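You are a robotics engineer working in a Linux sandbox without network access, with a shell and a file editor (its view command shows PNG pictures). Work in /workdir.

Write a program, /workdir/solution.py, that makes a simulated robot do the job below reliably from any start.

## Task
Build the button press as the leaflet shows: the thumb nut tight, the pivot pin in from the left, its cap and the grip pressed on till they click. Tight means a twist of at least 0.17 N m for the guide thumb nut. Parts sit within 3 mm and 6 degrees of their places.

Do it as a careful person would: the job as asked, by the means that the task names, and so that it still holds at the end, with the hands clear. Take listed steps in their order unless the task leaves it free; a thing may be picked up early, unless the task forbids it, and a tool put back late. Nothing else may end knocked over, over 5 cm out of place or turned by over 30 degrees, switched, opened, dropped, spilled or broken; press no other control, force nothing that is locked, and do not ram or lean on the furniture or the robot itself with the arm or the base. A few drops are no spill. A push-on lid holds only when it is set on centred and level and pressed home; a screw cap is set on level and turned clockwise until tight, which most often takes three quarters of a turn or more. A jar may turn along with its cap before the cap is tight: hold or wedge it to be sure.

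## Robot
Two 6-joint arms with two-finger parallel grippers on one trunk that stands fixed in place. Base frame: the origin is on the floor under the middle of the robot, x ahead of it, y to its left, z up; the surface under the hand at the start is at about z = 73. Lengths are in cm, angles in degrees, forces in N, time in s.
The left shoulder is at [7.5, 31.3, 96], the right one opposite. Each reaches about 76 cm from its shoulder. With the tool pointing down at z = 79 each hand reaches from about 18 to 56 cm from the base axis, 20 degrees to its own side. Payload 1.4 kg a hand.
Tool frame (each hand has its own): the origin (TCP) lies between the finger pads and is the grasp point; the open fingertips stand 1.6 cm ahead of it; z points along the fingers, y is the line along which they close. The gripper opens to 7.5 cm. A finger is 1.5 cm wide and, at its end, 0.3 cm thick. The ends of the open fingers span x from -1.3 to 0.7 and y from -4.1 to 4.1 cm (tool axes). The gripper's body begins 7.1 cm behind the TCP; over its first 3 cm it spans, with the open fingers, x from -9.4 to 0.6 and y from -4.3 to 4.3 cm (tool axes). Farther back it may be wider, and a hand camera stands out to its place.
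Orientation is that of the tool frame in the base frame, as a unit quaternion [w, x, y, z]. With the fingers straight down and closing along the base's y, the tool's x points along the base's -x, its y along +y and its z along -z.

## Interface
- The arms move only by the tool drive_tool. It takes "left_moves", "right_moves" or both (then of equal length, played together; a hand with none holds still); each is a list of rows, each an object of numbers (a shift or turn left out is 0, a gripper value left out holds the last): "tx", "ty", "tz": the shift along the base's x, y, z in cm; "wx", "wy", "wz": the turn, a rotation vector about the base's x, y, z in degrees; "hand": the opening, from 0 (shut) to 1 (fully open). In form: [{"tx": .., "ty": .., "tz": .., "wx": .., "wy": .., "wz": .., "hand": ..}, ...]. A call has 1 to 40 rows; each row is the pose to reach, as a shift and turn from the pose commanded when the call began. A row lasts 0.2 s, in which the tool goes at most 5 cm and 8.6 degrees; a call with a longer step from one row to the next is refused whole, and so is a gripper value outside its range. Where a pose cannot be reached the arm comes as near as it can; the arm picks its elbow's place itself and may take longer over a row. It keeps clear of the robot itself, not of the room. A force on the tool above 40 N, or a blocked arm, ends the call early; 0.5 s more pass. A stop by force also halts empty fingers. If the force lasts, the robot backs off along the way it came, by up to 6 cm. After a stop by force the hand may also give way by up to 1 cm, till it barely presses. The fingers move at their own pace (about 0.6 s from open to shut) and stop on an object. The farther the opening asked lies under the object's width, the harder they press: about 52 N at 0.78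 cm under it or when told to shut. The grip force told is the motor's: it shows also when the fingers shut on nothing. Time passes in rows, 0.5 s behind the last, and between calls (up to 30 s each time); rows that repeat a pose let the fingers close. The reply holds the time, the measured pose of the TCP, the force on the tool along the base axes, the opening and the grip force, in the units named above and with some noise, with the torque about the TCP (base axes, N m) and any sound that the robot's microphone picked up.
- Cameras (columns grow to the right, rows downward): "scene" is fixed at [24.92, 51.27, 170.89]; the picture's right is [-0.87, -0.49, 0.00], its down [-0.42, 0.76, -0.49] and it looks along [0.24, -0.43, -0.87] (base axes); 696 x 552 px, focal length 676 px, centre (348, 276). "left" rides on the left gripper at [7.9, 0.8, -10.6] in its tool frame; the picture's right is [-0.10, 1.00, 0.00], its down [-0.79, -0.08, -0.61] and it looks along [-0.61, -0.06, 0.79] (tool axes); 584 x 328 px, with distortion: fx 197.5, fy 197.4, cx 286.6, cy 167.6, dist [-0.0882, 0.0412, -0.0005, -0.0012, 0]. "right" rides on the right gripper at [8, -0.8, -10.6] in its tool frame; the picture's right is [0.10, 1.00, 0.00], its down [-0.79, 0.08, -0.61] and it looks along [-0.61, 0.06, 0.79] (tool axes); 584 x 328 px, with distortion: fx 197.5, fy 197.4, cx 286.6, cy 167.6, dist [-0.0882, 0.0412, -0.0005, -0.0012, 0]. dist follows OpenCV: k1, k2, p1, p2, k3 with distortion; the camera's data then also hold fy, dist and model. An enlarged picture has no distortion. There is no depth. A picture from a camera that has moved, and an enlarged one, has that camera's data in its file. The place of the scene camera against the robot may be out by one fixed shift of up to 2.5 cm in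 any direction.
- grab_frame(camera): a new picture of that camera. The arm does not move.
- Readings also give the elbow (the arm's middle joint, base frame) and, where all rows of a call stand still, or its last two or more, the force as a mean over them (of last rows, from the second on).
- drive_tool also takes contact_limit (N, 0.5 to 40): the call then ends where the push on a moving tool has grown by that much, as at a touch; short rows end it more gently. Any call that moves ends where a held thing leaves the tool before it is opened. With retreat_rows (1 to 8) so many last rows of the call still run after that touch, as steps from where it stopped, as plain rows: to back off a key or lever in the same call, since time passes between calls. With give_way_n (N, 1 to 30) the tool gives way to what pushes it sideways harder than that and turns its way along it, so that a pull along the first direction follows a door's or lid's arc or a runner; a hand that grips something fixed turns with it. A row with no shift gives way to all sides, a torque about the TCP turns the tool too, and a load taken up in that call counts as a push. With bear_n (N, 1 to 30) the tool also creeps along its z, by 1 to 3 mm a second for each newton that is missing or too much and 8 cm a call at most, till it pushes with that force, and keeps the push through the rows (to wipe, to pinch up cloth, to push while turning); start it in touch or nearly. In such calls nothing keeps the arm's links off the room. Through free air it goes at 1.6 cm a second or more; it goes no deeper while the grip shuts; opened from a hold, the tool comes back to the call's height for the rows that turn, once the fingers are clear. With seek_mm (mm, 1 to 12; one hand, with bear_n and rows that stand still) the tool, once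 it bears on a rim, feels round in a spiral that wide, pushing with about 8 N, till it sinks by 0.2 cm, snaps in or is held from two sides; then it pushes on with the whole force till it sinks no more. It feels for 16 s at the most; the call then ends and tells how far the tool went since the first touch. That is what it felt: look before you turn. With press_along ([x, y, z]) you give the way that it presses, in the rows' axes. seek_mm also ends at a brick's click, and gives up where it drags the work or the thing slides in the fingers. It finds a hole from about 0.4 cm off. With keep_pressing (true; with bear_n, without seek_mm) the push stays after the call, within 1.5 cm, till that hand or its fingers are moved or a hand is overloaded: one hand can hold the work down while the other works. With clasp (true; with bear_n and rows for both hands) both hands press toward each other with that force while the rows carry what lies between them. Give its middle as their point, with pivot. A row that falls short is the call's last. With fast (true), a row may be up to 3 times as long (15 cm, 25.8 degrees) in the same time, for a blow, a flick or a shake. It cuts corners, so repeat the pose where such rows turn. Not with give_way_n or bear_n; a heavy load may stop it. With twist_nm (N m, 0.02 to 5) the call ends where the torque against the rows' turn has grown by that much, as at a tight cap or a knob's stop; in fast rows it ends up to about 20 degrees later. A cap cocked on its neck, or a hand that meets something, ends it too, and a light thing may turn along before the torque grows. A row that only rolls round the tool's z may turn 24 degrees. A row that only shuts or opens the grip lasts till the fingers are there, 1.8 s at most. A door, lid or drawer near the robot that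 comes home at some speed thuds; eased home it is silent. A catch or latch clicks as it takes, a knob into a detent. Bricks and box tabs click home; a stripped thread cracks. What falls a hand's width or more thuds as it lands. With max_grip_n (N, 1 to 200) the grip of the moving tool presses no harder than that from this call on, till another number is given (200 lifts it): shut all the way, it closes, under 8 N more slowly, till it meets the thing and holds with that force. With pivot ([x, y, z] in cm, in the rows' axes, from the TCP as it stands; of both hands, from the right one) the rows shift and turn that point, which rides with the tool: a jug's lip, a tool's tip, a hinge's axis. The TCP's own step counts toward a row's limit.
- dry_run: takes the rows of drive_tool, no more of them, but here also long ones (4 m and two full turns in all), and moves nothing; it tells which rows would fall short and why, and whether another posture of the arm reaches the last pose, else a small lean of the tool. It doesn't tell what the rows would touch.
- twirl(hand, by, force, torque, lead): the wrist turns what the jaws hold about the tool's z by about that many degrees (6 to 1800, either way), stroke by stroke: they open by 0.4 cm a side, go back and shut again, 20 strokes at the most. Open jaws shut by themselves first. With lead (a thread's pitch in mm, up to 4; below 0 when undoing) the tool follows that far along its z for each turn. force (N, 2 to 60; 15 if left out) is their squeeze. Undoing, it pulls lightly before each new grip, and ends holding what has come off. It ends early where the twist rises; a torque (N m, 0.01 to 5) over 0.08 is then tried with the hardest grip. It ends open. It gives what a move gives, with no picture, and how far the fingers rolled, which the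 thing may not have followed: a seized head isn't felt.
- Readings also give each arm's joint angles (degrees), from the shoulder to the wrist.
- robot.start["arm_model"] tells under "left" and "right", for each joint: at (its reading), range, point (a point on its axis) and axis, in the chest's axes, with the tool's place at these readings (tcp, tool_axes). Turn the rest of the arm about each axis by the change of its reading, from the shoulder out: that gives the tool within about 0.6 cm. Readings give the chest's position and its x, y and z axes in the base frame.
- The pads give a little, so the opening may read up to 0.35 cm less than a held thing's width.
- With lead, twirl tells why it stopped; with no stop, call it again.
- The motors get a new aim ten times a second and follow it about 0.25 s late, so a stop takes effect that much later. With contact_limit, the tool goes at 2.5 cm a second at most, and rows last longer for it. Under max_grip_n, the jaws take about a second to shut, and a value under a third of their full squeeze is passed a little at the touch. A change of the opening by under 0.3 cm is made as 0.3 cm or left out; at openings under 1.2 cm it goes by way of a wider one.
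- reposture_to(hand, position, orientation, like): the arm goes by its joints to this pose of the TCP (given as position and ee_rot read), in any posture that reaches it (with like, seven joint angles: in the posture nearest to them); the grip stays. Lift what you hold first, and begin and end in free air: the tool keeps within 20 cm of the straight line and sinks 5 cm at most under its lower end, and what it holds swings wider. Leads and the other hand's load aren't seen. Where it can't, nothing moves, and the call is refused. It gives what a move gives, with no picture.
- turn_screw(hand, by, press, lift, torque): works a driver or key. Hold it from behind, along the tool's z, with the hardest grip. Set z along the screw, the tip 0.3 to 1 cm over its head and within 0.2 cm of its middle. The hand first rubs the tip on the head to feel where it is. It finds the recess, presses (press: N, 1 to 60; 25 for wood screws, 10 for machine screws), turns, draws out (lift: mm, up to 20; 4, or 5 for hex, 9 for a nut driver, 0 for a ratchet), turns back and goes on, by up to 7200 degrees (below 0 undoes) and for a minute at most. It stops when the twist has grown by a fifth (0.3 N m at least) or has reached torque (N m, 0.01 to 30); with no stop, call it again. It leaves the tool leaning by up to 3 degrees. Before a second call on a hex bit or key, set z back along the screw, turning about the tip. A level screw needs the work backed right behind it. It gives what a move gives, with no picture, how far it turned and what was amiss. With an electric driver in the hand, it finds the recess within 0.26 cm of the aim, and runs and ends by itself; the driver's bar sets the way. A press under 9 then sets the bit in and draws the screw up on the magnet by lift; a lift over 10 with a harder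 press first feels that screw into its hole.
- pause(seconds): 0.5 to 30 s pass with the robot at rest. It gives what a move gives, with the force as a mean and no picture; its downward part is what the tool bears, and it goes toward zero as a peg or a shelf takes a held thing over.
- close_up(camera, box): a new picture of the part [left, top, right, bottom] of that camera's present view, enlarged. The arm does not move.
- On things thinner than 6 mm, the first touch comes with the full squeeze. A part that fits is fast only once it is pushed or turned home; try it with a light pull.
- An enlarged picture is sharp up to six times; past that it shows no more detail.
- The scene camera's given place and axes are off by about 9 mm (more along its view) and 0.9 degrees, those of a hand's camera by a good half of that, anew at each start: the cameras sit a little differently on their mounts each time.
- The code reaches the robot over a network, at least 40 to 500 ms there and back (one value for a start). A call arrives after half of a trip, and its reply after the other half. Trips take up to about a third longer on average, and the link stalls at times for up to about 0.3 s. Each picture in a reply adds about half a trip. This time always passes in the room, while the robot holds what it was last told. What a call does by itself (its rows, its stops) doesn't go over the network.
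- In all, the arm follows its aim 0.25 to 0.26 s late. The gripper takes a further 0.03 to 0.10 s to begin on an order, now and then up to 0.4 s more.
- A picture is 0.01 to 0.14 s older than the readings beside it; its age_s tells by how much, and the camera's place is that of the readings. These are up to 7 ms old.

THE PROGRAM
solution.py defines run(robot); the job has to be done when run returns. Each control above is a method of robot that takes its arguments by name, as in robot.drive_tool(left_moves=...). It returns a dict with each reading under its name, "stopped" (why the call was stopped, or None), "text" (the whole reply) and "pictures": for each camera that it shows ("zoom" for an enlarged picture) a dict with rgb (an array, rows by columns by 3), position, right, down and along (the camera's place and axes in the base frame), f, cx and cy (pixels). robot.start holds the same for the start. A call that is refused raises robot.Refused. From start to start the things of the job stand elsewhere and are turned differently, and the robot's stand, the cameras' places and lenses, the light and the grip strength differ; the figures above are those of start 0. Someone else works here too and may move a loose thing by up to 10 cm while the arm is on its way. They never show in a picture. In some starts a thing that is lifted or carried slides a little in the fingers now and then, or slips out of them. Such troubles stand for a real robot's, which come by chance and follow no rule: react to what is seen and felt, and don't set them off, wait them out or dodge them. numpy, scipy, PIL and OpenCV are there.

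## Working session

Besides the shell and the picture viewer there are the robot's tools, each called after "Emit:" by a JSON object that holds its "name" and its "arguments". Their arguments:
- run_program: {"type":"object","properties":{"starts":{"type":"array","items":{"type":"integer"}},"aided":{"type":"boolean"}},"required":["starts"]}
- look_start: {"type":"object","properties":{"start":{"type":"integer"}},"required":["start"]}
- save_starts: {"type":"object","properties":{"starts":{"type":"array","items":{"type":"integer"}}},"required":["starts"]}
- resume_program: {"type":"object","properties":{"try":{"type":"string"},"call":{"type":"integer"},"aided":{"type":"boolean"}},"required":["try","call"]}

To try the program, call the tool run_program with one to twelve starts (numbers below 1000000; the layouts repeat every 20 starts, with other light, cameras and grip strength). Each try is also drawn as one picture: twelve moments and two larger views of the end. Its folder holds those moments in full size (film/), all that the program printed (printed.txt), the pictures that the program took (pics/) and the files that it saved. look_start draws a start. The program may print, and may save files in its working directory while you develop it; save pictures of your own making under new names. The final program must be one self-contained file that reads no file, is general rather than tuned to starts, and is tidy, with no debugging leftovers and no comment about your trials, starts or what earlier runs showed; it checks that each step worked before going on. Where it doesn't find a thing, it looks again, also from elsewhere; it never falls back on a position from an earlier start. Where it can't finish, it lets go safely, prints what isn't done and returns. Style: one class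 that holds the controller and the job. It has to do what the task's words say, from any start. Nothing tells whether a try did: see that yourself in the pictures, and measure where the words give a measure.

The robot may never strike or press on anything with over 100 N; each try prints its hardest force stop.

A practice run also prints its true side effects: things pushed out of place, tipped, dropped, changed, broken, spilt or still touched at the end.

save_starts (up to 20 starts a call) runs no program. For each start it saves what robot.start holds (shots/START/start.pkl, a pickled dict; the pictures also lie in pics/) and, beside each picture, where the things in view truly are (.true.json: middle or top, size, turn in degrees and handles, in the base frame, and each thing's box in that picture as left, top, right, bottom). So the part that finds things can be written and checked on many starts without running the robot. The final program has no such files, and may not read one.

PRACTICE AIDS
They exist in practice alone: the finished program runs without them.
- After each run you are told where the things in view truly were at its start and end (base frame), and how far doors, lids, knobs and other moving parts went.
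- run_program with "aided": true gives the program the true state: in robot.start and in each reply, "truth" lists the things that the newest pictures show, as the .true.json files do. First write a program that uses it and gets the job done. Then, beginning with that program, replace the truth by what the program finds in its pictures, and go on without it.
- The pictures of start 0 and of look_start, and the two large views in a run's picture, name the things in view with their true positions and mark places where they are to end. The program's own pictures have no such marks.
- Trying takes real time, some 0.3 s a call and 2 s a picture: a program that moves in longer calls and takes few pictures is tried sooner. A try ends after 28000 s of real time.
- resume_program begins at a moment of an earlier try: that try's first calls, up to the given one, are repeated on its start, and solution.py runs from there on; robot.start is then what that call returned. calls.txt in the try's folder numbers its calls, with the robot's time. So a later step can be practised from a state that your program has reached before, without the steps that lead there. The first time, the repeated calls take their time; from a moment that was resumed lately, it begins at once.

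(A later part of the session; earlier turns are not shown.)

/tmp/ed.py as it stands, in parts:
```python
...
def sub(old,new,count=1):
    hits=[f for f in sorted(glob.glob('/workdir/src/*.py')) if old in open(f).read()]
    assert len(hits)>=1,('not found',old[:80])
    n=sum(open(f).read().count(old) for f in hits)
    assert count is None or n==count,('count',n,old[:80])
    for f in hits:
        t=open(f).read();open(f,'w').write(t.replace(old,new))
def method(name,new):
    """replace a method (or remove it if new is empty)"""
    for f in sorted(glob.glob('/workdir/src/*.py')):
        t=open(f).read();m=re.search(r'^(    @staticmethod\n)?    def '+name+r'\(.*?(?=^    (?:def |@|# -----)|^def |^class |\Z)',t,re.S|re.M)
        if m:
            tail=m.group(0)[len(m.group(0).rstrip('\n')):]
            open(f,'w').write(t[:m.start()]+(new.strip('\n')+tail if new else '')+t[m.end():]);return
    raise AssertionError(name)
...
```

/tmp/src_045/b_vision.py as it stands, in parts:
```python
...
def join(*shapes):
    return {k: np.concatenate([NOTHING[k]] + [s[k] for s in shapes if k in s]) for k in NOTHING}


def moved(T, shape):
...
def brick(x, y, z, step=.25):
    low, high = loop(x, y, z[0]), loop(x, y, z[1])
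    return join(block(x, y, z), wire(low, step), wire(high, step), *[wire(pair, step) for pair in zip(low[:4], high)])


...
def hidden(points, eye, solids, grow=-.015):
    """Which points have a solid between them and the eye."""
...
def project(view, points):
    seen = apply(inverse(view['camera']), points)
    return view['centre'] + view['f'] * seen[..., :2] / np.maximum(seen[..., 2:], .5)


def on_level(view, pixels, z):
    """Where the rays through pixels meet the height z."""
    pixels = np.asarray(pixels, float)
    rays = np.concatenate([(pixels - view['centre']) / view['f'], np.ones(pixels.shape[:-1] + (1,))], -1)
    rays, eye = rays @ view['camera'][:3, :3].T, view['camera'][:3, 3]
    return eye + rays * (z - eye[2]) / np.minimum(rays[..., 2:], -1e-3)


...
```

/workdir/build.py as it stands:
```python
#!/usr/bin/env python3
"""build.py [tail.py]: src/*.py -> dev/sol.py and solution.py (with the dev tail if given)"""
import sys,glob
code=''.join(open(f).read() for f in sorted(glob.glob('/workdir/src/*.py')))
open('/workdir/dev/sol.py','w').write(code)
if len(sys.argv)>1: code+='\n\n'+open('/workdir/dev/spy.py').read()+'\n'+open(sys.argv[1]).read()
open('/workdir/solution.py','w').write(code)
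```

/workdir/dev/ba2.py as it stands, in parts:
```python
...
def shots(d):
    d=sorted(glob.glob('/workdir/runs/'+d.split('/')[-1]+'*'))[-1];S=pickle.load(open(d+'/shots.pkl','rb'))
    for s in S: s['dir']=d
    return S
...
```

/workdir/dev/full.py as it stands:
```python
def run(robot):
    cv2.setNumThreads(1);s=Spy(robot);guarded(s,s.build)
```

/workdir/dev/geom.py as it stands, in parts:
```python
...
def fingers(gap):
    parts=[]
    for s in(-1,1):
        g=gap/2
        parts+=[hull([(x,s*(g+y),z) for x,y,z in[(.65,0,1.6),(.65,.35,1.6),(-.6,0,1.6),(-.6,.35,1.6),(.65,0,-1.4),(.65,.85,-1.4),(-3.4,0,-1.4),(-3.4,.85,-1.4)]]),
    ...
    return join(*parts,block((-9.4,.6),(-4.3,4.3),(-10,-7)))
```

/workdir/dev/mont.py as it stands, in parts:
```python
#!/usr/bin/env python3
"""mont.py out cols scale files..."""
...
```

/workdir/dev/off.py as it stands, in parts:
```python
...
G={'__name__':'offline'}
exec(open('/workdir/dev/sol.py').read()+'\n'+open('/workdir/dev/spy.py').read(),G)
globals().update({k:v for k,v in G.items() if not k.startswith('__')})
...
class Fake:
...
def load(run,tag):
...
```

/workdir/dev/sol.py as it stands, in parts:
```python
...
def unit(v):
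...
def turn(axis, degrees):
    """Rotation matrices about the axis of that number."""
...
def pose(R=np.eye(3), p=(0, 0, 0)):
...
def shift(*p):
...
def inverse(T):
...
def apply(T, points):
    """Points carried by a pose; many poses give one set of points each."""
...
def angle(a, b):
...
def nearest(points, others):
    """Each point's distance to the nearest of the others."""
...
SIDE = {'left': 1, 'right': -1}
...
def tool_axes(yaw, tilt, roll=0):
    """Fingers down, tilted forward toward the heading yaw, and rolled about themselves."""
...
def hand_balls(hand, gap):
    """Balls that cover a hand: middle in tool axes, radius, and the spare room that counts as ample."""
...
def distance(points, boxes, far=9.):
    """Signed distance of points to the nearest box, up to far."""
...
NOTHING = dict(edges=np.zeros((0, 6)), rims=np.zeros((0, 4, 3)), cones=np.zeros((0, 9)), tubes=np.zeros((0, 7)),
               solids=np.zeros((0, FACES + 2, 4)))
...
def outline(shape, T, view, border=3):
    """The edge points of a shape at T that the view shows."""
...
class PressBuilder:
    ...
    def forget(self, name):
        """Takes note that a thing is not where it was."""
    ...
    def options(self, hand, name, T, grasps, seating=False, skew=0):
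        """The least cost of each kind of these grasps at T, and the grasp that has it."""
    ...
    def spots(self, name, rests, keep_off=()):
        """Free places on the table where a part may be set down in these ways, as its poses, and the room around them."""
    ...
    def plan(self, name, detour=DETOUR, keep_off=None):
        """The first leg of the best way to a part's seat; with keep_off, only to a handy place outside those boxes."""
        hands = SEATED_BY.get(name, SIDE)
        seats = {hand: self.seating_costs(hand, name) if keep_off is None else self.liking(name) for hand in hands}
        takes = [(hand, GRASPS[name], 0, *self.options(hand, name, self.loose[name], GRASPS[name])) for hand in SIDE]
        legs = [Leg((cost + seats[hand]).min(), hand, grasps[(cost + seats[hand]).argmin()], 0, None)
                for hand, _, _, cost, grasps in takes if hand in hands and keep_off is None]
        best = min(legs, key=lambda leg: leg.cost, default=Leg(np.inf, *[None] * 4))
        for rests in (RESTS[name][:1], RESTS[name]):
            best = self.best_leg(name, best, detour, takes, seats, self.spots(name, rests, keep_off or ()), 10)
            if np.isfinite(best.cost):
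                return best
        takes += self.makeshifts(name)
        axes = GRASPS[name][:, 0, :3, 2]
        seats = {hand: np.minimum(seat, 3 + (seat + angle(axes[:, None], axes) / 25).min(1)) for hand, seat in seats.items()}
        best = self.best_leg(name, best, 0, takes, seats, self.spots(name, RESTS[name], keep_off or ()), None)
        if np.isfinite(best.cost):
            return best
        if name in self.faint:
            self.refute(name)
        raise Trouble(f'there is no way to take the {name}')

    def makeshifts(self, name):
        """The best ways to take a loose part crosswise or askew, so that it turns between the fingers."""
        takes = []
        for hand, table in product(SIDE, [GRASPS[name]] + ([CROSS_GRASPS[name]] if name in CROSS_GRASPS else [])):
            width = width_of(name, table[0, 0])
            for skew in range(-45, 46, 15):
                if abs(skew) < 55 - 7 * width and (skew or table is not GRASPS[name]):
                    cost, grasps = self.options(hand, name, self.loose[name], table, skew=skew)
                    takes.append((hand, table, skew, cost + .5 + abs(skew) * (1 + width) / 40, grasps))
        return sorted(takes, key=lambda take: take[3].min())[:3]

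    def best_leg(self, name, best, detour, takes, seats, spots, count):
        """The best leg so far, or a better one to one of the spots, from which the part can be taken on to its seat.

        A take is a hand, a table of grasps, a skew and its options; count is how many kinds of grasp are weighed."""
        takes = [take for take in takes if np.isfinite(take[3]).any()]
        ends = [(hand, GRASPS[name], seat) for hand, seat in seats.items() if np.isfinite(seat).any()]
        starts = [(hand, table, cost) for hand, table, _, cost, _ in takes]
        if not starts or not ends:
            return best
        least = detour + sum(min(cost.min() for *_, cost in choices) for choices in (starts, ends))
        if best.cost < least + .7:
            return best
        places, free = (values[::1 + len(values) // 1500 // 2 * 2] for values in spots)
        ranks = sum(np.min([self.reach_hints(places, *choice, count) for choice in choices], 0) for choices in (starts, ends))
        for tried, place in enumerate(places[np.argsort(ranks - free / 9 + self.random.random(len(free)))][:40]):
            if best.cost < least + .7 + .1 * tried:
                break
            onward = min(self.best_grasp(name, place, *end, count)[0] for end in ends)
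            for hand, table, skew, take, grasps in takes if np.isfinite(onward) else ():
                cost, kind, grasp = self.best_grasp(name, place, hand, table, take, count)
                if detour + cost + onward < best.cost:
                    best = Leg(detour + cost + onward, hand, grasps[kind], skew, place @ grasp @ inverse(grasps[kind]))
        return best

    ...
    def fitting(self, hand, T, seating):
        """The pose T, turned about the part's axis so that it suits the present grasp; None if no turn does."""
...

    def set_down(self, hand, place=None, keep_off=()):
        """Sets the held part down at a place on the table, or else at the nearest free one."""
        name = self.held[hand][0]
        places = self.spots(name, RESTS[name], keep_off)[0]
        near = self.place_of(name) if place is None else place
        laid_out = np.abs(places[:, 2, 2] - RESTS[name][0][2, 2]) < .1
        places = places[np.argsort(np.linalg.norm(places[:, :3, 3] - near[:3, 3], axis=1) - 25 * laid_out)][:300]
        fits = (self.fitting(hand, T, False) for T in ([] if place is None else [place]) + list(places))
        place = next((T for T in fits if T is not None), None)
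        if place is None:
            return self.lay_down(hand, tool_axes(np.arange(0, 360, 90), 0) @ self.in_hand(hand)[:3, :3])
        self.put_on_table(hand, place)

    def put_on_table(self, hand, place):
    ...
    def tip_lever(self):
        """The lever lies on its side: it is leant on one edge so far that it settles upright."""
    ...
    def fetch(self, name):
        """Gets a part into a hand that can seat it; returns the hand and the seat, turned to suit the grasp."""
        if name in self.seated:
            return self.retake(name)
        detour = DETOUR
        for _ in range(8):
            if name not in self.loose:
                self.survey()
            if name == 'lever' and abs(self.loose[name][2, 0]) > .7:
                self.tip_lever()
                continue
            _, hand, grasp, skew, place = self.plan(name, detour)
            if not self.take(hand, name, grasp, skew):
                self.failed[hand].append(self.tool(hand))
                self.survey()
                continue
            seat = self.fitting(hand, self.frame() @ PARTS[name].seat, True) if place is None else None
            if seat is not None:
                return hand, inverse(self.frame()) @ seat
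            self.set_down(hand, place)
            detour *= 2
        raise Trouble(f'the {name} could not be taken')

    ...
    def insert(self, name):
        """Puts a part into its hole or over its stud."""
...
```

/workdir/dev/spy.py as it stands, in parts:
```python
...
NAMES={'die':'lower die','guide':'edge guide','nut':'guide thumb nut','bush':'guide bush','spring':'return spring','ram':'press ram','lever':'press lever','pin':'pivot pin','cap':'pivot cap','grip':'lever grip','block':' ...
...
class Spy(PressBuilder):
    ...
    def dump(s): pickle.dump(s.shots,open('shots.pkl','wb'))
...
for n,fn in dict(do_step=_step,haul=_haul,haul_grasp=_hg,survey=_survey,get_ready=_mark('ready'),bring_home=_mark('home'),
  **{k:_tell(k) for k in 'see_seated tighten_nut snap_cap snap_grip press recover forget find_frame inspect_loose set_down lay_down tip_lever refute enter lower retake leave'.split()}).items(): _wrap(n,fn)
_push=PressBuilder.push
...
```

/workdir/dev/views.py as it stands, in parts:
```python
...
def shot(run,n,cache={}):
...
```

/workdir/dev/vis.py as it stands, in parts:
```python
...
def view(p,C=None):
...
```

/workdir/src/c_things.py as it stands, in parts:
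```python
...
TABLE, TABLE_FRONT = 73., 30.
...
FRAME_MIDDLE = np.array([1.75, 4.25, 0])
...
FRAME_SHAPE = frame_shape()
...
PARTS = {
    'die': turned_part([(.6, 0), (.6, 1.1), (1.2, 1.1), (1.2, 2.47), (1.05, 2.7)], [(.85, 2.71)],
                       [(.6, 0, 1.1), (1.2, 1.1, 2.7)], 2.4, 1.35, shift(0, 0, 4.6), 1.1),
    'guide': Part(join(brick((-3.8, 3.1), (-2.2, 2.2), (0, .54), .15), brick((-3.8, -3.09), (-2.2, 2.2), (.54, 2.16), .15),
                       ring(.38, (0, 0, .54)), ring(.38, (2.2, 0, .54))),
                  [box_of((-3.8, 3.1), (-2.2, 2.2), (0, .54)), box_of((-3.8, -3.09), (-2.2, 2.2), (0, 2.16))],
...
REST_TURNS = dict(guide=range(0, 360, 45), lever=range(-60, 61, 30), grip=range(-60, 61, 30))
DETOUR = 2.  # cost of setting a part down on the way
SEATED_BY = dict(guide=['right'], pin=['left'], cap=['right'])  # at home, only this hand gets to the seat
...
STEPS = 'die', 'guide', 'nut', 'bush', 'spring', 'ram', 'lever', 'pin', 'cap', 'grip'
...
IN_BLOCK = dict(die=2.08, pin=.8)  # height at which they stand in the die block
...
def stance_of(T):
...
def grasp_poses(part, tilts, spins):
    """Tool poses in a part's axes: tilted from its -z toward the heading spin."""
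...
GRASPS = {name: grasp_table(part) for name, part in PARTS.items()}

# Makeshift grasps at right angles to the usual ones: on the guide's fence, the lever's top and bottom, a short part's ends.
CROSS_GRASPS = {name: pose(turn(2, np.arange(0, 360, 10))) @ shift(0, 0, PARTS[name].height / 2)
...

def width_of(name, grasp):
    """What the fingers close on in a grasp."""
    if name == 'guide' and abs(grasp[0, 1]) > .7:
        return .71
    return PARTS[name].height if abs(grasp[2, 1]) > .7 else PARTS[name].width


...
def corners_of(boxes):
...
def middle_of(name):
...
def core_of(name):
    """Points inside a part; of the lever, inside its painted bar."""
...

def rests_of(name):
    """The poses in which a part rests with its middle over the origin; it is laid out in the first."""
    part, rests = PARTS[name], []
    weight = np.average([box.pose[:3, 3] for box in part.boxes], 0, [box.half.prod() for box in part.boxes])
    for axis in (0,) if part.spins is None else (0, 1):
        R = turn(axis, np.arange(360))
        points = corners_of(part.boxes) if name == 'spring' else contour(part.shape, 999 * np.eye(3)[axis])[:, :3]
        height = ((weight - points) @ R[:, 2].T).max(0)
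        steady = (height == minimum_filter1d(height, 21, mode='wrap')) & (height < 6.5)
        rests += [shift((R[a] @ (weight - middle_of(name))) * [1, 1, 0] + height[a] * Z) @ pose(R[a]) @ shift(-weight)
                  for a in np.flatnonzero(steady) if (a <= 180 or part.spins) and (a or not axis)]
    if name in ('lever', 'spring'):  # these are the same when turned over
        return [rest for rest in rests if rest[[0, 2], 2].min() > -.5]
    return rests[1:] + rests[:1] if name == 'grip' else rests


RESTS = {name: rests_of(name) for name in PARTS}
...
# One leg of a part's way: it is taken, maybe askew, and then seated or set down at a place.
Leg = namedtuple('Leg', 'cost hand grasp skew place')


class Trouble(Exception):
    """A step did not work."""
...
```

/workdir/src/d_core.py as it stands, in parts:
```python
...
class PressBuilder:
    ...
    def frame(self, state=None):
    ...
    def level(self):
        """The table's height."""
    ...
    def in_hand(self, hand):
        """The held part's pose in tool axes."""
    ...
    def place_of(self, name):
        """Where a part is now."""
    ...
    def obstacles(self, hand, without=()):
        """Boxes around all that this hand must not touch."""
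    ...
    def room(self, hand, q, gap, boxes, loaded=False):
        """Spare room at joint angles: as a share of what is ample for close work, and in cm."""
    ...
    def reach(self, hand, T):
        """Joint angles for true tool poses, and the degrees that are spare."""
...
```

```bash
cd /workdir; cat > /tmp/e2.py <<'E'
import sys;sys.path.insert(0,'/workdir/dev')
from ed import *
import re
p='/workdir/src/c_things.py';s=open(p).read()
a=s.index('# Makeshift grasps at right');b=s.index('def width_of')
s=s[:a]+'''
def makeshift_tables(name):
    """Grasps for when the usual ones fail: on the guide's fence or plate, the lever's top and bottom, a short part's ends."""
    part = PARTS[name]
    if name == 'guide':
        return [np.array([[grasp_poses(part._replace(hold=(-3.45, y, .75)), np.array(tilt), spin)]
                          for tilt in range(0, 101, 10) for spin in (90, -90) for y in (0, -1.3 * np.sign(spin))]),
                np.array([[pose(tool_axes(spin, tilt), (x, 0, .27)) @ shift(0, 0, -1.1)]
                          for tilt in range(-180, 180, 15) for spin in (0, 180) for x in (-2, 2)])]
    if name == 'lever':
        return [np.array([[shift(0, 0, 1) @ pose(turn(1, a)) @ shift(0, 0, -.5) @ grasp_poses(part, np.array(tilt), spin)]
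                          for a in (90, -90) for spin in (90, -90) for tilt in (0, 10, 20, 30)])]
    ends = pose(turn(2, np.arange(0, 360, 10)), part.height / 2 * Z) @ pose(turn(0, [[90], [-90]])) @ shift(0, 0, -1.1)
    return [ends] if part.height < 5 else []


'''+s[b:]
open(p,'w').write(s)
sub('''def rests_of(name):
    """The poses in which a part rests with its middle over the origin; it is laid out in the first."""
    part, rests = PARTS[name], []
    weight = np.average([box.pose[:3, 3] for box in part.boxes], 0, [box.half.prod() for box in part.boxes])
''','''def weight_of(name):
    """A part's centre of gravity."""
    return np.average([box.pose[:3, 3] for box in PARTS[name].boxes], 0, [box.half.prod() for box in PARTS[name].boxes])


def settled(name, ups):
    """Where up is in a part's axes once it has toppled to rest from each of these attitudes."""
    arms, steps = weight_of(name) - corners_of(PARTS[name].boxes), .04 * np.array(list(product((0, -1, 1), repeat=3)))
    for _ in range(50):
        tries = unit(ups[:, None] + steps)
        ups = tries[np.arange(len(ups)), (tries @ arms.T).max(2).argmin(1)]
    return ups


def rests_of(name):
    """The poses in which a part rests with its middle over the origin; it is laid out in the first."""
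    part, weight, rests = PARTS[name], weight_of(name), []
''')
sub('''        return [rest for rest in rests if rest[[0, 2], 2].min() > -.5]
''','''        return [rest for rest in rests if rest[[0, 2], 2].min() > -.5]
    if name == 'guide':  # it does not balance on its fence
        return [rest for rest in rests if rest[2, 2] > -.99]
''')
method('makeshifts','''    def makeshifts(self, name):
        """The best ways to take a loose part when it may also be held crosswise, or turn between the fingers."""
        takes = []
        for hand, table, skew in product(SIDE, [GRASPS[name], *makeshift_tables(name)], range(-45, 46, 15)):
            width = width_of(name, table[0, 0])
            if abs(skew) < 55 - 7 * width:
                cost, grasps = self.options(hand, name, self.loose[name], table, skew=skew)
                takes.append((hand, table, skew, cost + abs(skew) * (1 + width) / 40, grasps))
        return sorted((take for take in takes if np.isfinite(take[3]).any()), key=lambda take: take[3].min())[:4]
''')
sub("        takes += self.makeshifts(name)\n","")
sub('''        best = self.best_leg(name, best, 0, takes, seats, self.spots(name, RESTS[name], keep_off or ()), None)''',
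'''        best = self.best_leg(name, best, 0, self.makeshifts(name), seats, self.spots(name, ways, keep_off or ()), None)''')
sub('''        for rests in (RESTS[name][:1], RESTS[name]):
            best = self.best_leg''','''        ways = RESTS[name][:1 if PARTS[name].spins else None]
        for rests in (ways[:1], ways):
            best = self.best_leg''')
method('set_down','''    def set_down(self, hand, place=None, keep_off=()):
        """Sets the held part down at a place on the table, or else at the nearest free one."""
        name = self.held[hand][0]
        places = self.spots(name, RESTS[name], keep_off)[0]
        near = self.place_of(name) if place is None else place
        laid_out = np.abs(places[:, 2, 2] - RESTS[name][0][2, 2]) < .1
        places = places[np.argsort(np.linalg.norm(places[:, :3, 3] - near[:3, 3], axis=1) - 25 * laid_out)][:300]
        fits = (self.fitting(hand, T, False) for T in ([] if place is None else [place]) + list(places))
        place = next((T for T in fits if T is not None), None)
        if place is None:
            return self.lay_down(hand)
        self.put_on_table(hand, place)
''')
method('lay_down','''    def leaning_places(self, hand, name, grasp):
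        """Where a hand can lean a part on the table so that it settles as nearly as may be the way it was laid out.

        Returns the degrees that will still be missing, and the place."""
        leans = np.array(list(product(range(-60, 61, 15), range(-40, 51, 10))))
        turns = turn(0, leans[:, 0]) @ tool_axes(0, leans[:, 1]) @ grasp[:3, :3].T
        ups = settled(name, turns[:, 2])
        missing = angle(np.abs(ups) if name == 'lever' else ups, RESTS[name][0][2, :3])
        width = width_of(name, grasp)
        points = np.r_[corners_of(PARTS[name].boxes), apply(grasp, hand_balls(hand, width)[:8, :3])]
        for i in np.argsort(missing + angle(turns[:, 2], ups) / 2 + np.linalg.norm(leans, axis=1) / 4)[:25]:
            rest = pose(turns[i], -(points @ turns[i, 2]).min() * Z)
            places, free = self.spots(name, pose(turn(2, [0, 180])) @ rest)
            q, spare = self.reach(hand, places @ grasp)
            worth = np.minimum(spare, 15) + 2 * free - np.abs(q[:, 4]) / 20 - 99 * (spare < 4)
            for j in np.argsort(-worth)[:min(20, (spare > 4).sum())]:
                if self.room(hand, q[j], width, self.obstacles(hand, [name, 'arm']))[0] > -1:
                    return missing[i], places[j]
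        return np.inf, None

    def lay_down(self, hand):
        """Lets the held part settle on a free place from an attitude in which it will not stay."""
        name = self.held[hand][0]
        place = self.leaning_places(hand, name, inverse(self.in_hand(hand)))[1]
        if place is None:
            raise Trouble(f'there is no place to set the {name} down')
        self.put_on_table(hand, place)
        self.forget(name)
''')
method('tip_lever','''    def tumble(self, name):
        """Takes a flat part that lies the wrong way up, and leans it over so far that it settles a better way."""
        legs = []
        for hand, _, skew, cost, grasps in self.makeshifts(name):
            kinds = np.flatnonzero(cost < cost.min() + 2)
            for kind in {cost.argmin(), *(kinds[(self.loose[name] @ grasps[kinds])[:, 2, 0].argsort()[[0, -1]]])}:
                missing, place = self.leaning_places(hand, name, grasps[kind])
                legs.append(Leg(cost[kind] + missing / 20, hand, grasps[kind], skew, place))
        best = min(legs, key=lambda leg: leg.cost, default=NO_LEG)
        if not np.isfinite(best.cost):
            raise Trouble(f'there is no way to turn the {name} over')
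        if self.take(best.hand, name, best.grasp, best.skew):
            self.lay_down(best.hand)
''')
sub("default=Leg(np.inf, *[None] * 4))","default=NO_LEG)")
sub("Leg = namedtuple('Leg', 'cost hand grasp skew place')\n","Leg = namedtuple('Leg', 'cost hand grasp skew place')\nNO_LEG = Leg(np.inf, None, None, 0, None)\n")
sub('''            if name == 'lever' and abs(self.loose[name][2, 0]) > .7:
                self.tip_lever()
''','''            if PARTS[name].spins and self.loose[name][2, 2] < .9:
                self.tumble(name)
''')
E
python /tmp/e2.py; sed -i 's/lay_down tip_lever/lay_down tumble/' dev/spy.py; export OMP_NUM_THREADS=1 OPENBLAS_NUM_THREADS=1; python build.py dev/full.py; cat > /tmp/g5.py <<'E'
import sys;sys.path.insert(0,'/workdir/dev')
from off import *
s=load('045_start66','home');rng=np.random.default_rng(0)
def take(hand,name,grasp,skew):
    s.g=grasp;s.info=(hand,round(angle((s.loose[name]@grasp)[:3,2],-Z)),width_of(name,grasp),skew);return True
def lay(hand):
    m,p=s.leaning_places(hand,s.nm,s.g);print('   ',s.info,'missing',round(m),'lean up',p[2,:3].round(2),'->',settled(s.nm,p[None,2,:3])[0].round(1),'tool',s.reach(hand,p@s.g)[0].round(),p[:2,3].round(),round(time.process_time()-t,1))
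s.take=take;s.lay_down=lay
for name in ('guide','lever'):
  s.nm=name;keep=s.loose[name]
  for k,rest in list(enumerate(RESTS[name]))[1:]:
    print(name,rest[2,:3].round(2))
    for yaw in (0,70,140,210,280):
        s.loose[name]=shift(42,-40,s.level())@pose(turn(2,yaw))@rest;t=time.process_time()
        try: PressBuilder.tumble(s,name)
        except Trouble as e: print('    F',e)
  s.loose[name]=keep
E
timeout 500 python /tmp/g5.py
```

```text
guide [0. 1. 0.]
    ('right', 0, 0.71, 0) missing 0 lean up [-0.    0.64  0.77] -> [-0.  0.  1.] tool [-28.  59.  81.  -9. -12. -10.] [ 60. -58.] 1.1
    ('right', 10, 0.71, 0) missing 0 lean up [-0.    0.5   0.87] -> [-0.  0.  1.] tool [-28.  56.  86. -11. -12. -10.] [ 60. -58.] 0.8
    ('right', 0, 0.71, 0) missing 0 lean up [-0.    0.64  0.77] -> [-0.  0.  1.] tool [-28.  59.  81.  -9. -12. -10.] [ 60. -58.] 0.9
    ('right', 30, 0.71, -15) missing 0 lean up [-0.    0.17  0.98] -> [-0.  0.  1.] tool [-28.  56.  88. -13. -12. -11.] [ 60. -58.] 0.7
    ('right', 10, 0.71, 45) missing 0 lean up [-0.    0.5   0.87] -> [-0.  0.  1.] tool [-28.  59.  82.  -9. -12. -10.] [ 60. -58.] 0.4
guide [ 0. -1. -0.]
    ('right', 0, 0.71, 0) missing 0 lean up [-0.   -0.64  0.77] -> [-0. -0.  1.] tool [-21.  64.  71.  -2. -17. -15.] [ 60. -58.] 0.9
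    F there is no way to turn the guide over
    ('right', 10, 0.71, 0) missing 0 lean up [-0.   -0.5   0.87] -> [-0. -0.  1.] tool [-21.  63.  71.  -3. -17. -15.] [ 60. -58.] 0.9
    ('right', 0, 0.71, 0) missing 0 lean up [-0.   -0.64  0.77] -> [-0. -0.  1.] tool [-21.  64.  71.  -2. -17. -15.] [ 60. -58.] 1.0
    ('right', 0, 0.71, 0) missing 0 lean up [-0.   -0.64  0.77] -> [-0. -0.  1.] tool [-21.  64.  71.  -2. -17. -15.] [ 60. -58.] 0.8
guide [-0.26  0.   -0.97]
    ('right', 45, 4.4, 0) missing 90 lean up [ 0.94  0.   -0.34] -> [1. 0. 0.] tool [-26.  67.  74.  60.  35. -56.] [ 45. -34.] 0.8
    ('right', 0, 4.4, 0) missing 93 lean up [ 0.04 -0.87 -0.5 ] -> [-0. -1. -0.] tool [-18.  60. 106. -48.  -3.  99.] [ 60. -55.] 0.8
    ('right', 45, 4.4, 0) missing 0 lean up [-0.98  0.    0.17] -> [-0.  0.  1.] tool [-31.  59.  79.  66.  33. -50.] [ 42. -37.] 0.9
    ('right', 45, 4.4, 0) missing 0 lean up [-0.98  0.    0.17] -> [-0.  0.  1.] tool [-31.  59.  79.  66.  33. -50.] [ 42. -37.] 0.8
    ('right', 35, 4.4, 0) missing 90 lean up [ 0.94 -0.   -0.34] -> [ 1. -0.  0.] tool [-24.  61.  81. -10. -15. -13.] [ 60. -58.] 0.9
guide [ 1.  0. -0.]
    ('right', 0, 4.4, 0) missing 0 lean up [0.77 0.   0.64] -> [0. 0. 1.] tool [-31.  58.  91.  55.  33. -50.] [ 39. -37.] 0.6
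    ('right', 0, 4.4, 0) missing 0 lean up [0.77 0.   0.64] -> [0. 0. 1.] tool [-31.  58.  91.  55.  33. -50.] [ 39. -37.] 0.7
    ('right', 0, 4.4, 0) missing 0 lean up [ 0.64 -0.    0.77] -> [ 0. -0.  1.] tool [-25.  64.  74.  -6. -14. -12.] [ 60. -58.] 0.6
    ('right', 0, 4.4, 0) missing 0 lean up [ 0.64 -0.    0.77] -> [ 0. -0.  1.] tool [-25.  64.  74.  -6. -14. -12.] [ 60. -58.] 0.6
    ('right', 0, 4.4, 0) missing 0 lean up [0.77 0.   0.64] -> [0. 0. 1.] tool [-31.  58.  91.  55.  33. -50.] [ 39. -37.] 0.7
lever [-1.  0.  0.]
    ('right', 0, 2.0, 0) missing 0 lean up [-0.5  -0.    0.87] -> [-0. -0.  1.] tool [-30.  60. 106. -46.   1.  91.] [ 57. -58.] 0.5
    ('right', 0, 2.0, 0) missing 0 lean up [-0.5  -0.   -0.87] -> [-0. -0. -1.] tool [ 12.  62.  98. -33. -34.  67.] [ 60. -37.] 0.5
    ('right', 0, 2.0, 0) missing 0 lean up [-0.5  -0.   -0.87] -> [-0. -0. -1.] tool [ 12.  62.  98. -33. -34.  67.] [ 60. -37.] 0.5
    ('right', 0, 2.0, 0) missing 0 lean up [-0.5  -0.    0.87] -> [-0. -0.  1.] tool [-30.  60. 106. -46.   1.  91.] [ 57. -58.] 0.4
    ('right', 0, 2.0, 0) missing 0 lean up [-0.5  -0.    0.87] -> [-0. -0.  1.] tool [-30.  60. 106. -46.   1.  91.] [ 57. -58.] 0.4
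```

```bash
cd /workdir; cat > /tmp/e3.py <<'E'
import sys;sys.path.insert(0,'/workdir/dev')
from ed import *
sub('''            worth = np.minimum(spare, 15) + 2 * free - np.abs(q[:, 4]) / 20 - 99 * (spare < 4)
''','''            worth = np.minimum(spare, 15) + 2 * free - nearest(places[:, :3, 3], [HANDY * [1, SIDE[hand], 1]]) / 2 - 99 * (spare < 4)
''')
sub('''DETOUR = 2.''','''HANDY = np.array([42, 35, TABLE])  # for the left hand
DETOUR = 2.''')
sub('''        for tried, place in enumerate(places[np.argsort(ranks - free / 9 + self.random.random(len(free)))][:40]):''',
'''        ranks += nearest(places[:, :3, 3], [self.loose[name][:3, 3]]) / 60 - free / 9 + self.random.random(len(free))
        for tried, place in enumerate(places[np.argsort(ranks)][:40]):''')
E
python /tmp/e3.py; export OMP_NUM_THREADS=1 OPENBLAS_NUM_THREADS=1; python build.py dev/full.py; cat > /tmp/g6.py <<'E'
import sys;sys.path.insert(0,'/workdir/dev')
from off import *
s=load('045_start66','home');rng=np.random.default_rng(0)
name,k=sys.argv[1],int(sys.argv[2])
s.loose={n:T for n,T in s.loose.items() if n=='block'}
boxes=s.obstacles('left',[name,'arm'])[1:]
print(name,stance_of(s.frame()))
for x in np.arange(64,25,-2.):
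    row=''
    for y in np.arange(12,-36,-1.5):
        T=shift(x,y,s.level())@pose(turn(2,rng.uniform(0,360)))@RESTS[name][k]
        if distance(apply(T,corners_of(PARTS[name].boxes)),boxes).min()<-.3 or distance(apply(T,core_of(name)),boxes).min()<.3: row+=' ';continue
        s.loose[name]=T
        if any(np.isfinite(s.options(h,name,T,GRASPS[name])[0]).any() for h in SIDE): row+='.'
        else: row+='m' if s.makeshifts(name) else 'X'
    print(int(x),row,flush=True)
E
(timeout 550 python /tmp/g6.py bush 1 > /tmp/o1 2>&1 & timeout 550 python /tmp/g6.py cap 0 > /tmp/o2 2>&1; wait); paste /tmp/o1 /tmp/o2
```

```text
bush [ 46.59 -13.53 -88.6 ]	cap [ 46.59 -13.53 -88.6 ]
64                  X .mXmmm.mm....	64    X   X   X  X  X..............
62   XXXXXXXmXXXXXXXXXX.X.m...m..m.	62   ..X.......XXXXXXX.............
60 X       XXXXXXXXXXXXXXmXm..mm.mm	60 mXXXX   mXXXXXXXXXXX............
58         XXX X  X X       m......	58         mXXXXXXXXXXX     .......
56         X                 m.....	56         X                .......
54                           m.....	54         mX               .......
52        X                  ......	52      X..Xm               .......
50  mXm...m.                 m.....	50 .........X               .......
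48 ........m                m......	48 ..........               .......
46 ........m                 m.....	46 ..........               .......
44 .........                 m.....	44 ..........               .......
42 ........m                 ......	42 ..........                ......
40 .........                 ......	40 ..........                ......
38 .........                 ......	38 ..........                ......
36 .........m               m......	36 ..........               .......
34 ..........m m..XXXm.X...mm......	34 ................................
32 ................................	32 ................................
30 ................................	30 ................................
28 ................................	28 ................................
26 ................................	26 ................................
```

```bash
cd /workdir; cat dev/views.py; cat dev/surv.py; du -sh runs; df -h /workdir | tail -1
```

```text
from off import *
def shot(run,n,cache={}):
    d=sorted(glob.glob('/workdir/runs/'+run+'*'))[-1]
    if d not in cache: cache[d]=pickle.load(open(d+'/shots.pkl','rb'))
    s=cache[d][n];rgb=cv2.imread(f'{d}/v/{n:03d}.png')[...,::-1].copy()
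    v=make_view(dict(rgb=rgb,f=s['f'],cx=s['centre'][0]+.5,cy=s['centre'][1]+.5),s['camera']);v['name']=s['name'];return v,s
def draw(v,shape,T,text=''):
    im=np.ascontiguousarray(v['rgb'][...,::-1]);im=np.uint8(255*(im/255.)**.75)
    for u in project(v,apply(T,outline(shape,T,v)[:,:3])): cv2.circle(im,tuple(np.round(u*16).astype(int)),12,(0,255,255),-1,cv2.LINE_AA,4)
    cv2.putText(im,text,(4,20),0,.6,(0,0,255),2);return im
import sys;sys.path.insert(0,'/workdir/dev')
from emu import *
from mont import mont
def one(n):
    cv2.setNumThreads(1)
    s=emu(n);v=s.look('scene');T,near=s.spot_frame(v);s.frame_anchor=pose(turn(2,heading(T[:3,0])),[*T[:2,3],TABLE]);ok=s.see_frame(near,2.)
    D=s.true.frame()@inverse(s.frame());txt=''
    for k in ([int(a) for a in sys.argv[1]]):
        s.loose={};cam=s.goto(k);t0=time.process_time();v=s.look(cam);F=[];idf=s.sort_out;calls=[0];lk=s.look
        def ident(f): F.extend((w,m,T) for w,T,m in f);return idf(f)
        def look(*a): calls[0]+=1;return lk(*a)
        s.sort_out=ident;s.look=look;s.seek(v);del s.sort_out,s.look
        txt+=f'{n} {cam} {time.process_time()-t0:.0f}s {calls[0]}p: ';tol=3.5 if k==0 else 9
        def err(name,T): return np.linalg.norm((apply((D if k==0 else np.eye(4))@T,middle_of(name))-apply(s.true.loose[name],middle_of(name)))[:2]) if name in s.true.loose else 0
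        for name in PARTS:
            good=max([w for w,m,T in F if m==name and err(name,T)<tol],default=0);bad=max([w for w,m,T in F if m==name and err(name,T)>=tol],default=0)
            txt+=f"{name} {good*100:.0f}/{bad*100:.0f}"+('?' if name not in s.loose else '!!' if err(name,s.loose[name])>tol else '')+' '
        txt+='\n'
    v=s.covered(v);im=np.ascontiguousarray(v['rgb'][...,::-1])
    for name,T in s.loose.items():
        for u in project(v,apply(T,outline(PARTS[name].shape,T,dict(v,cover=NOTHING))[::2,:3])): cv2.circle(im,tuple(u.round().astype(int)),0,(0,255,255))
        cv2.putText(im,name,tuple(project(v,T[:3,3]).astype(int)+8),0,.5,(0,0,255),1)
    for b in s.fixtures_in(v): c=b.pose[:3,3]-b.half;cv2.line(im,*[tuple(project(v,c+d*Y).astype(int)) for d in (0,8)],(255,0,255),2)
    return txt,im
from multiprocessing import Pool
S=[int(a) for a in sys.argv[2:]] or STARTS
R=Pool(2).map(one,S,1);print(''.join(r[0] for r in R))
cv2.imwrite('/tmp/a.png',mont([r[1] for r in R],4,.7 if sys.argv[1][-1]=='0' else .83,[str(i) for i in S]))
10G	runs
/dev/vda        252G   12G   70G  15% /
```

```bash
cd /workdir; cat > /tmp/e4.py <<'E'
import sys;sys.path.insert(0,'/workdir/dev')
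from ed import *
p='/workdir/src/b_vision.py';s=open(p).read()
s+='''

def crowding(view, points, level):
    """The share of sharp edges on the table that a view shows around some points, where nothing known lies."""
    cm = view['f'] / np.linalg.norm(points.mean(0) - view['camera'][:3, 3])
    inside = cv2.fillConvexPoly(np.ones(view['size'][::-1], np.uint8), cv2.convexHull(np.int32(project(view, points))), 0)
    around = np.argwhere(np.abs(cv2.distanceTransform(inside, cv2.DIST_L2, 3) / cm - 1.7) < 1.2)
    around = around[::len(around) // 1500 + 1]
    around = around[~hidden(on_level(view, around[:, ::-1], level + .1), view['camera'][:3, 3], view['cover']['solids'], .5)]
    return (np.sqrt(view['tensor'][tuple(around.T)][:, ::2].sum(1)) > max(5 * view['grain'], .03)).sum() / (len(around) + 50)
'''
open(p,'w').write(s)
E
python /tmp/e4.py; export OMP_NUM_THREADS=1 OPENBLAS_NUM_THREADS=1; python build.py dev/full.py; cat > /tmp/c1.py <<'E'
import sys;sys.path.insert(0,'/workdir/dev')
from views import *
keys={}
for n,p in PARTS.items(): keys.setdefault(len(p.shape['edges']),[]).append(n)
rows=[]
for run in sys.argv[2:]:
    S=pickle.load(open(f'/workdir/runs/{run}/shots.pkl','rb'))
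    for r in S:
        if r['by'] not in('identify','inspect_loose') or not r['fits'] or not r['truth']: continue
        v=None
        for k,(sc,_,M) in r['fits'].items():
            if sc<.45 or k not in keys: continue
            name=keys[k][0]
            if name=='block' or NAMES[name] not in r['truth']: continue
            if v is None:
                v,_=shot(run,r['n']);t=r['truth'].get('press frame');F=r['frame']
                D=F@inverse(pose(turn(2,t['yaw']),[*t['centre'][:2],73])@shift(-FRAME_MIDDLE)) if t else np.eye(4)
                sh=[moved(F,FRAME_SHAPE)];b=r['truth'].get('die block')
                if b: sh.append(moved(D@pose(turn(2,b['yaw']+(90 if b['size'][0]<b['size'][1] else 0)),[*b['centre'][:2],73]),brick((-9.5,9.5),(-4,4),(0,3.5))))
                v['cover']=join(*sh)
            T=v['camera']@M;m=apply(T,middle_of(name))
            ds={n:np.linalg.norm((apply(D,r['truth'][NAMES[n]]['centre'])-m)[:2]) for n in STEPS if NAMES[n] in r['truth']}
            kind='true' if ds[name]<3 else 'part' if min(ds.values())<3 else 'false'
            rows.append((run[-2:],r['n'],r['name'],name,kind,sc,crowding(v,apply(T,corners_of(PARTS[name].boxes)),F[2,3]),v['grain'],m[:2].round()))
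pickle.dump(rows,open(sys.argv[1],'wb'))
E
(python /tmp/c1.py /tmp/r1.pkl 045_start61 045_start64 045_start66 045_start67 045_start69 & python /tmp/c1.py /tmp/r2.pkl 045_start71 045_start73 045_start74 045_start77 045_start79; wait); python - <<'E'
import pickle,numpy as np
R=pickle.load(open('/tmp/r1.pkl','rb'))+pickle.load(open('/tmp/r2.pkl','rb'))
for cam in (True,False):
  for kind in ('true','part','false'):
    r=[x for x in R if x[4]==kind and (x[2]=='scene')==cam]
    if r: print('scene' if cam else 'hand',kind,len(r),'crowd',np.percentile([x[6] for x in r],[5,25,50,75,90,97,100]).round(3),'score',np.percentile([x[5] for x in r],[5,50,95]).round(2))
for x in sorted([x for x in R if x[4]=='true'],key=lambda x:-x[6])[:8]: print(x[:5],round(x[5],2),round(x[6],2),x[8])
print()
for x in sorted([x for x in R if x[4]=='false' and x[6]<.06],key=lambda x:-x[5])[:25]: print(x[:5],round(x[5],2),round(x[6],2),x[8])
E
```

```text
scene true 123 crowd [0.    0.    0.003 0.013 0.046 0.103 0.321] score [0.6  0.72 0.84]
scene part 52 crowd [0.    0.    0.013 0.062 0.203 0.242 0.26 ] score [0.46 0.59 0.94]
scene false 328 crowd [0.    0.    0.066 0.188 0.24  0.289 0.327] score [0.45 0.58 0.95]
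hand true 81 crowd [0.    0.001 0.008 0.028 0.053 0.117 0.341] score [0.49 0.63 0.75]
hand part 11 crowd [0.    0.    0.    0.04  0.068 0.081 0.086] score [0.47 0.6  0.87]
hand false 319 crowd [0.    0.    0.013 0.11  0.199 0.308 0.431] score [0.46 0.59 0.9 ]
('74', 545, 'right', 'nut', 'true') 0.49 0.34 [ 48. -24.]
('79', 21, 'scene', 'die', 'true') 0.74 0.32 [61.  9.]
('79', 20, 'scene', 'pin', 'true') 0.63 0.21 [61. 14.]
('79', 21, 'scene', 'pin', 'true') 0.67 0.18 [61. 14.]
('73', 61, 'left', 'ram', 'true') 0.66 0.17 [42. 29.]
('71', 21, 'scene', 'die', 'true') 0.78 0.15 [57. 19.]
('67', 438, 'left', 'spring', 'true') 0.57 0.14 [ 45. -10.]
('73', 60, 'left', 'bush', 'true') 0.73 0.08 [34. 34.]

('69', 381, 'scene', 'guide', 'false') 0.99 0.0 [ 57. -22.]
('69', 728, 'scene', 'guide', 'false') 0.98 0.0 [ 57. -20.]
('77', 107, 'scene', 'spring', 'false') 0.97 0.0 [ 59. -20.]
('74', 267, 'scene', 'nut', 'false') 0.97 0.06 [38. -2.]
('74', 420, 'scene', 'nut', 'false') 0.96 0.0 [ 57. -23.]
('74', 453, 'scene', 'nut', 'false') 0.96 0.0 [ 57. -23.]
('74', 631, 'scene', 'nut', 'false') 0.96 0.0 [ 57. -23.]
('74', 217, 'scene', 'nut', 'false') 0.96 0.0 [ 57. -23.]
('73', 398, 'scene', 'guide', 'false') 0.96 0.01 [ 48. -17.]
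('73', 365, 'scene', 'guide', 'false') 0.96 0.01 [ 48. -17.]
('69', 717, 'scene', 'guide', 'false') 0.95 0.0 [ 58. -20.]
('74', 250, 'scene', 'nut', 'false') 0.95 0.0 [ 57. -23.]
('69', 720, 'scene', 'guide', 'false') 0.95 0.0 [ 52. -14.]
('69', 374, 'scene', 'guide', 'false') 0.95 0.0 [ 57. -12.]
('69', 34, 'scene', 'grip', 'false') 0.95 0.06 [ 52. -19.]
('74', 457, 'scene', 'nut', 'false') 0.94 0.04 [ 39. -23.]
('73', 312, 'scene', 'guide', 'false') 0.94 0.05 [ 40. -11.]
('67', 1289, 'right', 'spring', 'false') 0.93 0.0 [ 32. -43.]
('74', 428, 'scene', 'nut', 'false') 0.93 0.0 [ 38. -11.]
('74', 225, 'scene', 'nut', 'false') 0.93 0.0 [ 38. -11.]
('73', 324, 'left', 'guide', 'false') 0.92 0.04 [57. -9.]
('69', 714, 'scene', 'guide', 'false') 0.92 0.05 [54. -3.]
('67', 383, 'scene', 'spring', 'false') 0.92 0.0 [ 64. -12.]
('69', 709, 'scene', 'guide', 'false') 0.92 0.01 [54. -9.]
('77', 100, 'scene', 'spring', 'false') 0.92 0.0 [ 50. -15.]
```

```bash
cd /workdir; export OMP_NUM_THREADS=1 OPENBLAS_NUM_THREADS=1; python - <<'E'
s=open('/tmp/c1.py').read()
s=s.replace("for k,(sc,_,M) in","for k,(sc,uv,M) in").replace("            rows.append(","            whole=len(outline(PARTS[name].shape,T,dict(v,cover=NOTHING),-999))*(.5 if name in IN_BLOCK else .8);sc*=min(1,len(uv)/max(whole,1),len(uv)/40)\n            if sc>.42: rows.append(")
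open('/tmp/c1.py','w').write(s)
E
(python /tmp/c1.py /tmp/r1.pkl 045_start61 045_start64 045_start66 045_start67 045_start69 & python /tmp/c1.py /tmp/r2.pkl 045_start71 045_start73 045_start74 045_start77 045_start79; wait); cat > /tmp/c2.py <<'E'
import pickle,numpy as np
R=pickle.load(open('/tmp/r1.pkl','rb'))+pickle.load(open('/tmp/r2.pkl','rb'))
for cam in (True,False):
  for kind in ('true','part','false'):
    r=[x for x in R if x[4]==kind and (x[2]=='scene')==cam]
    if r: print('scene' if cam else 'hand',kind,len(r),'crowd',np.percentile([x[6] for x in r],[5,25,50,75,90,97,100]).round(3),'score',np.percentile([x[5] for x in r],[5,50,95]).round(2))
for x in sorted([x for x in R if x[4]=='false' and x[6]<.1],key=lambda x:-x[5])[:30]: print(*x[:4],round(x[5],2),round(x[6],2),x[8],end=' | ')
E
python /tmp/c2.py
```

```text
scene true 123 crowd [0.    0.    0.003 0.013 0.046 0.103 0.321] score [0.6  0.72 0.84]
scene part 18 crowd [0.007 0.01  0.019 0.041 0.052 0.06  0.061] score [0.46 0.55 0.66]
scene false 100 crowd [0.056 0.14  0.192 0.227 0.284 0.308 0.314] score [0.44 0.47 0.54]
hand true 74 crowd [0.    0.001 0.009 0.033 0.052 0.078 0.165] score [0.49 0.64 0.74]
hand part 1 crowd [0. 0. 0. 0. 0. 0. 0.] score [0.43 0.43 0.43]
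hand false 64 crowd [0.    0.104 0.166 0.238 0.312 0.337 0.365] score [0.45 0.49 0.63]
69 434 right guide 0.65 0.04 [ 24. -20.] | 69 462 left guide 0.63 0.04 [25. 17.] | 69 433 right guide 0.63 0.06 [ 21. -19.] | 73 224 scene guide 0.58 0.09 [51. -5.] | 73 379 scene guide 0.58 0.07 [44. 32.] | 73 240 left guide 0.56 0.1 [ 51. -11.] | 73 217 scene guide 0.55 0.05 [48. 34.] | 69 405 left guide 0.55 0.1 [23. 18.] | 69 404 left guide 0.54 0.08 [26. 19.] | 73 219 scene guide 0.53 0.07 [48. 34.] | 69 461 left guide 0.51 0.04 [26. 16.] | 69 448 left guide 0.51 0.04 [ 53. -10.] | 74 273 left nut 0.51 0.0 [ 56. -19.] | 79 22 scene ram 0.49 0.1 [37. -0.] | 69 399 left guide 0.49 0.01 [55. -6.] | 69 394 left guide 0.49 0.0 [53. -5.] | 74 23 scene cap 0.48 0.08 [31.  8.] | 74 274 left nut 0.48 0.0 [ 56. -19.] | 79 23 scene ram 0.48 0.09 [37. -0.] | 74 281 left nut 0.48 0.0 [ 56. -10.] | 69 393 left guide 0.48 0.0 [53. -7.] | 67 44 scene guide 0.47 0.1 [84. -4.] | 61 29 scene guide 0.47 0.04 [23.  3.] | 73 307 scene guide 0.46 0.06 [40. -8.] | 73 225 scene guide 0.46 0.1 [40. -8.] | 73 352 scene guide 0.46 0.06 [40. -8.] | 77 25 scene grip 0.46 0.04 [ 32. -34.] | 73 385 scene guide 0.46 0.07 [40. -8.] | 69 396 left guide 0.46 0.0 [53. -0.] | 61 29 scene grip 0.45 0.05 [23.  5.] | 
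```

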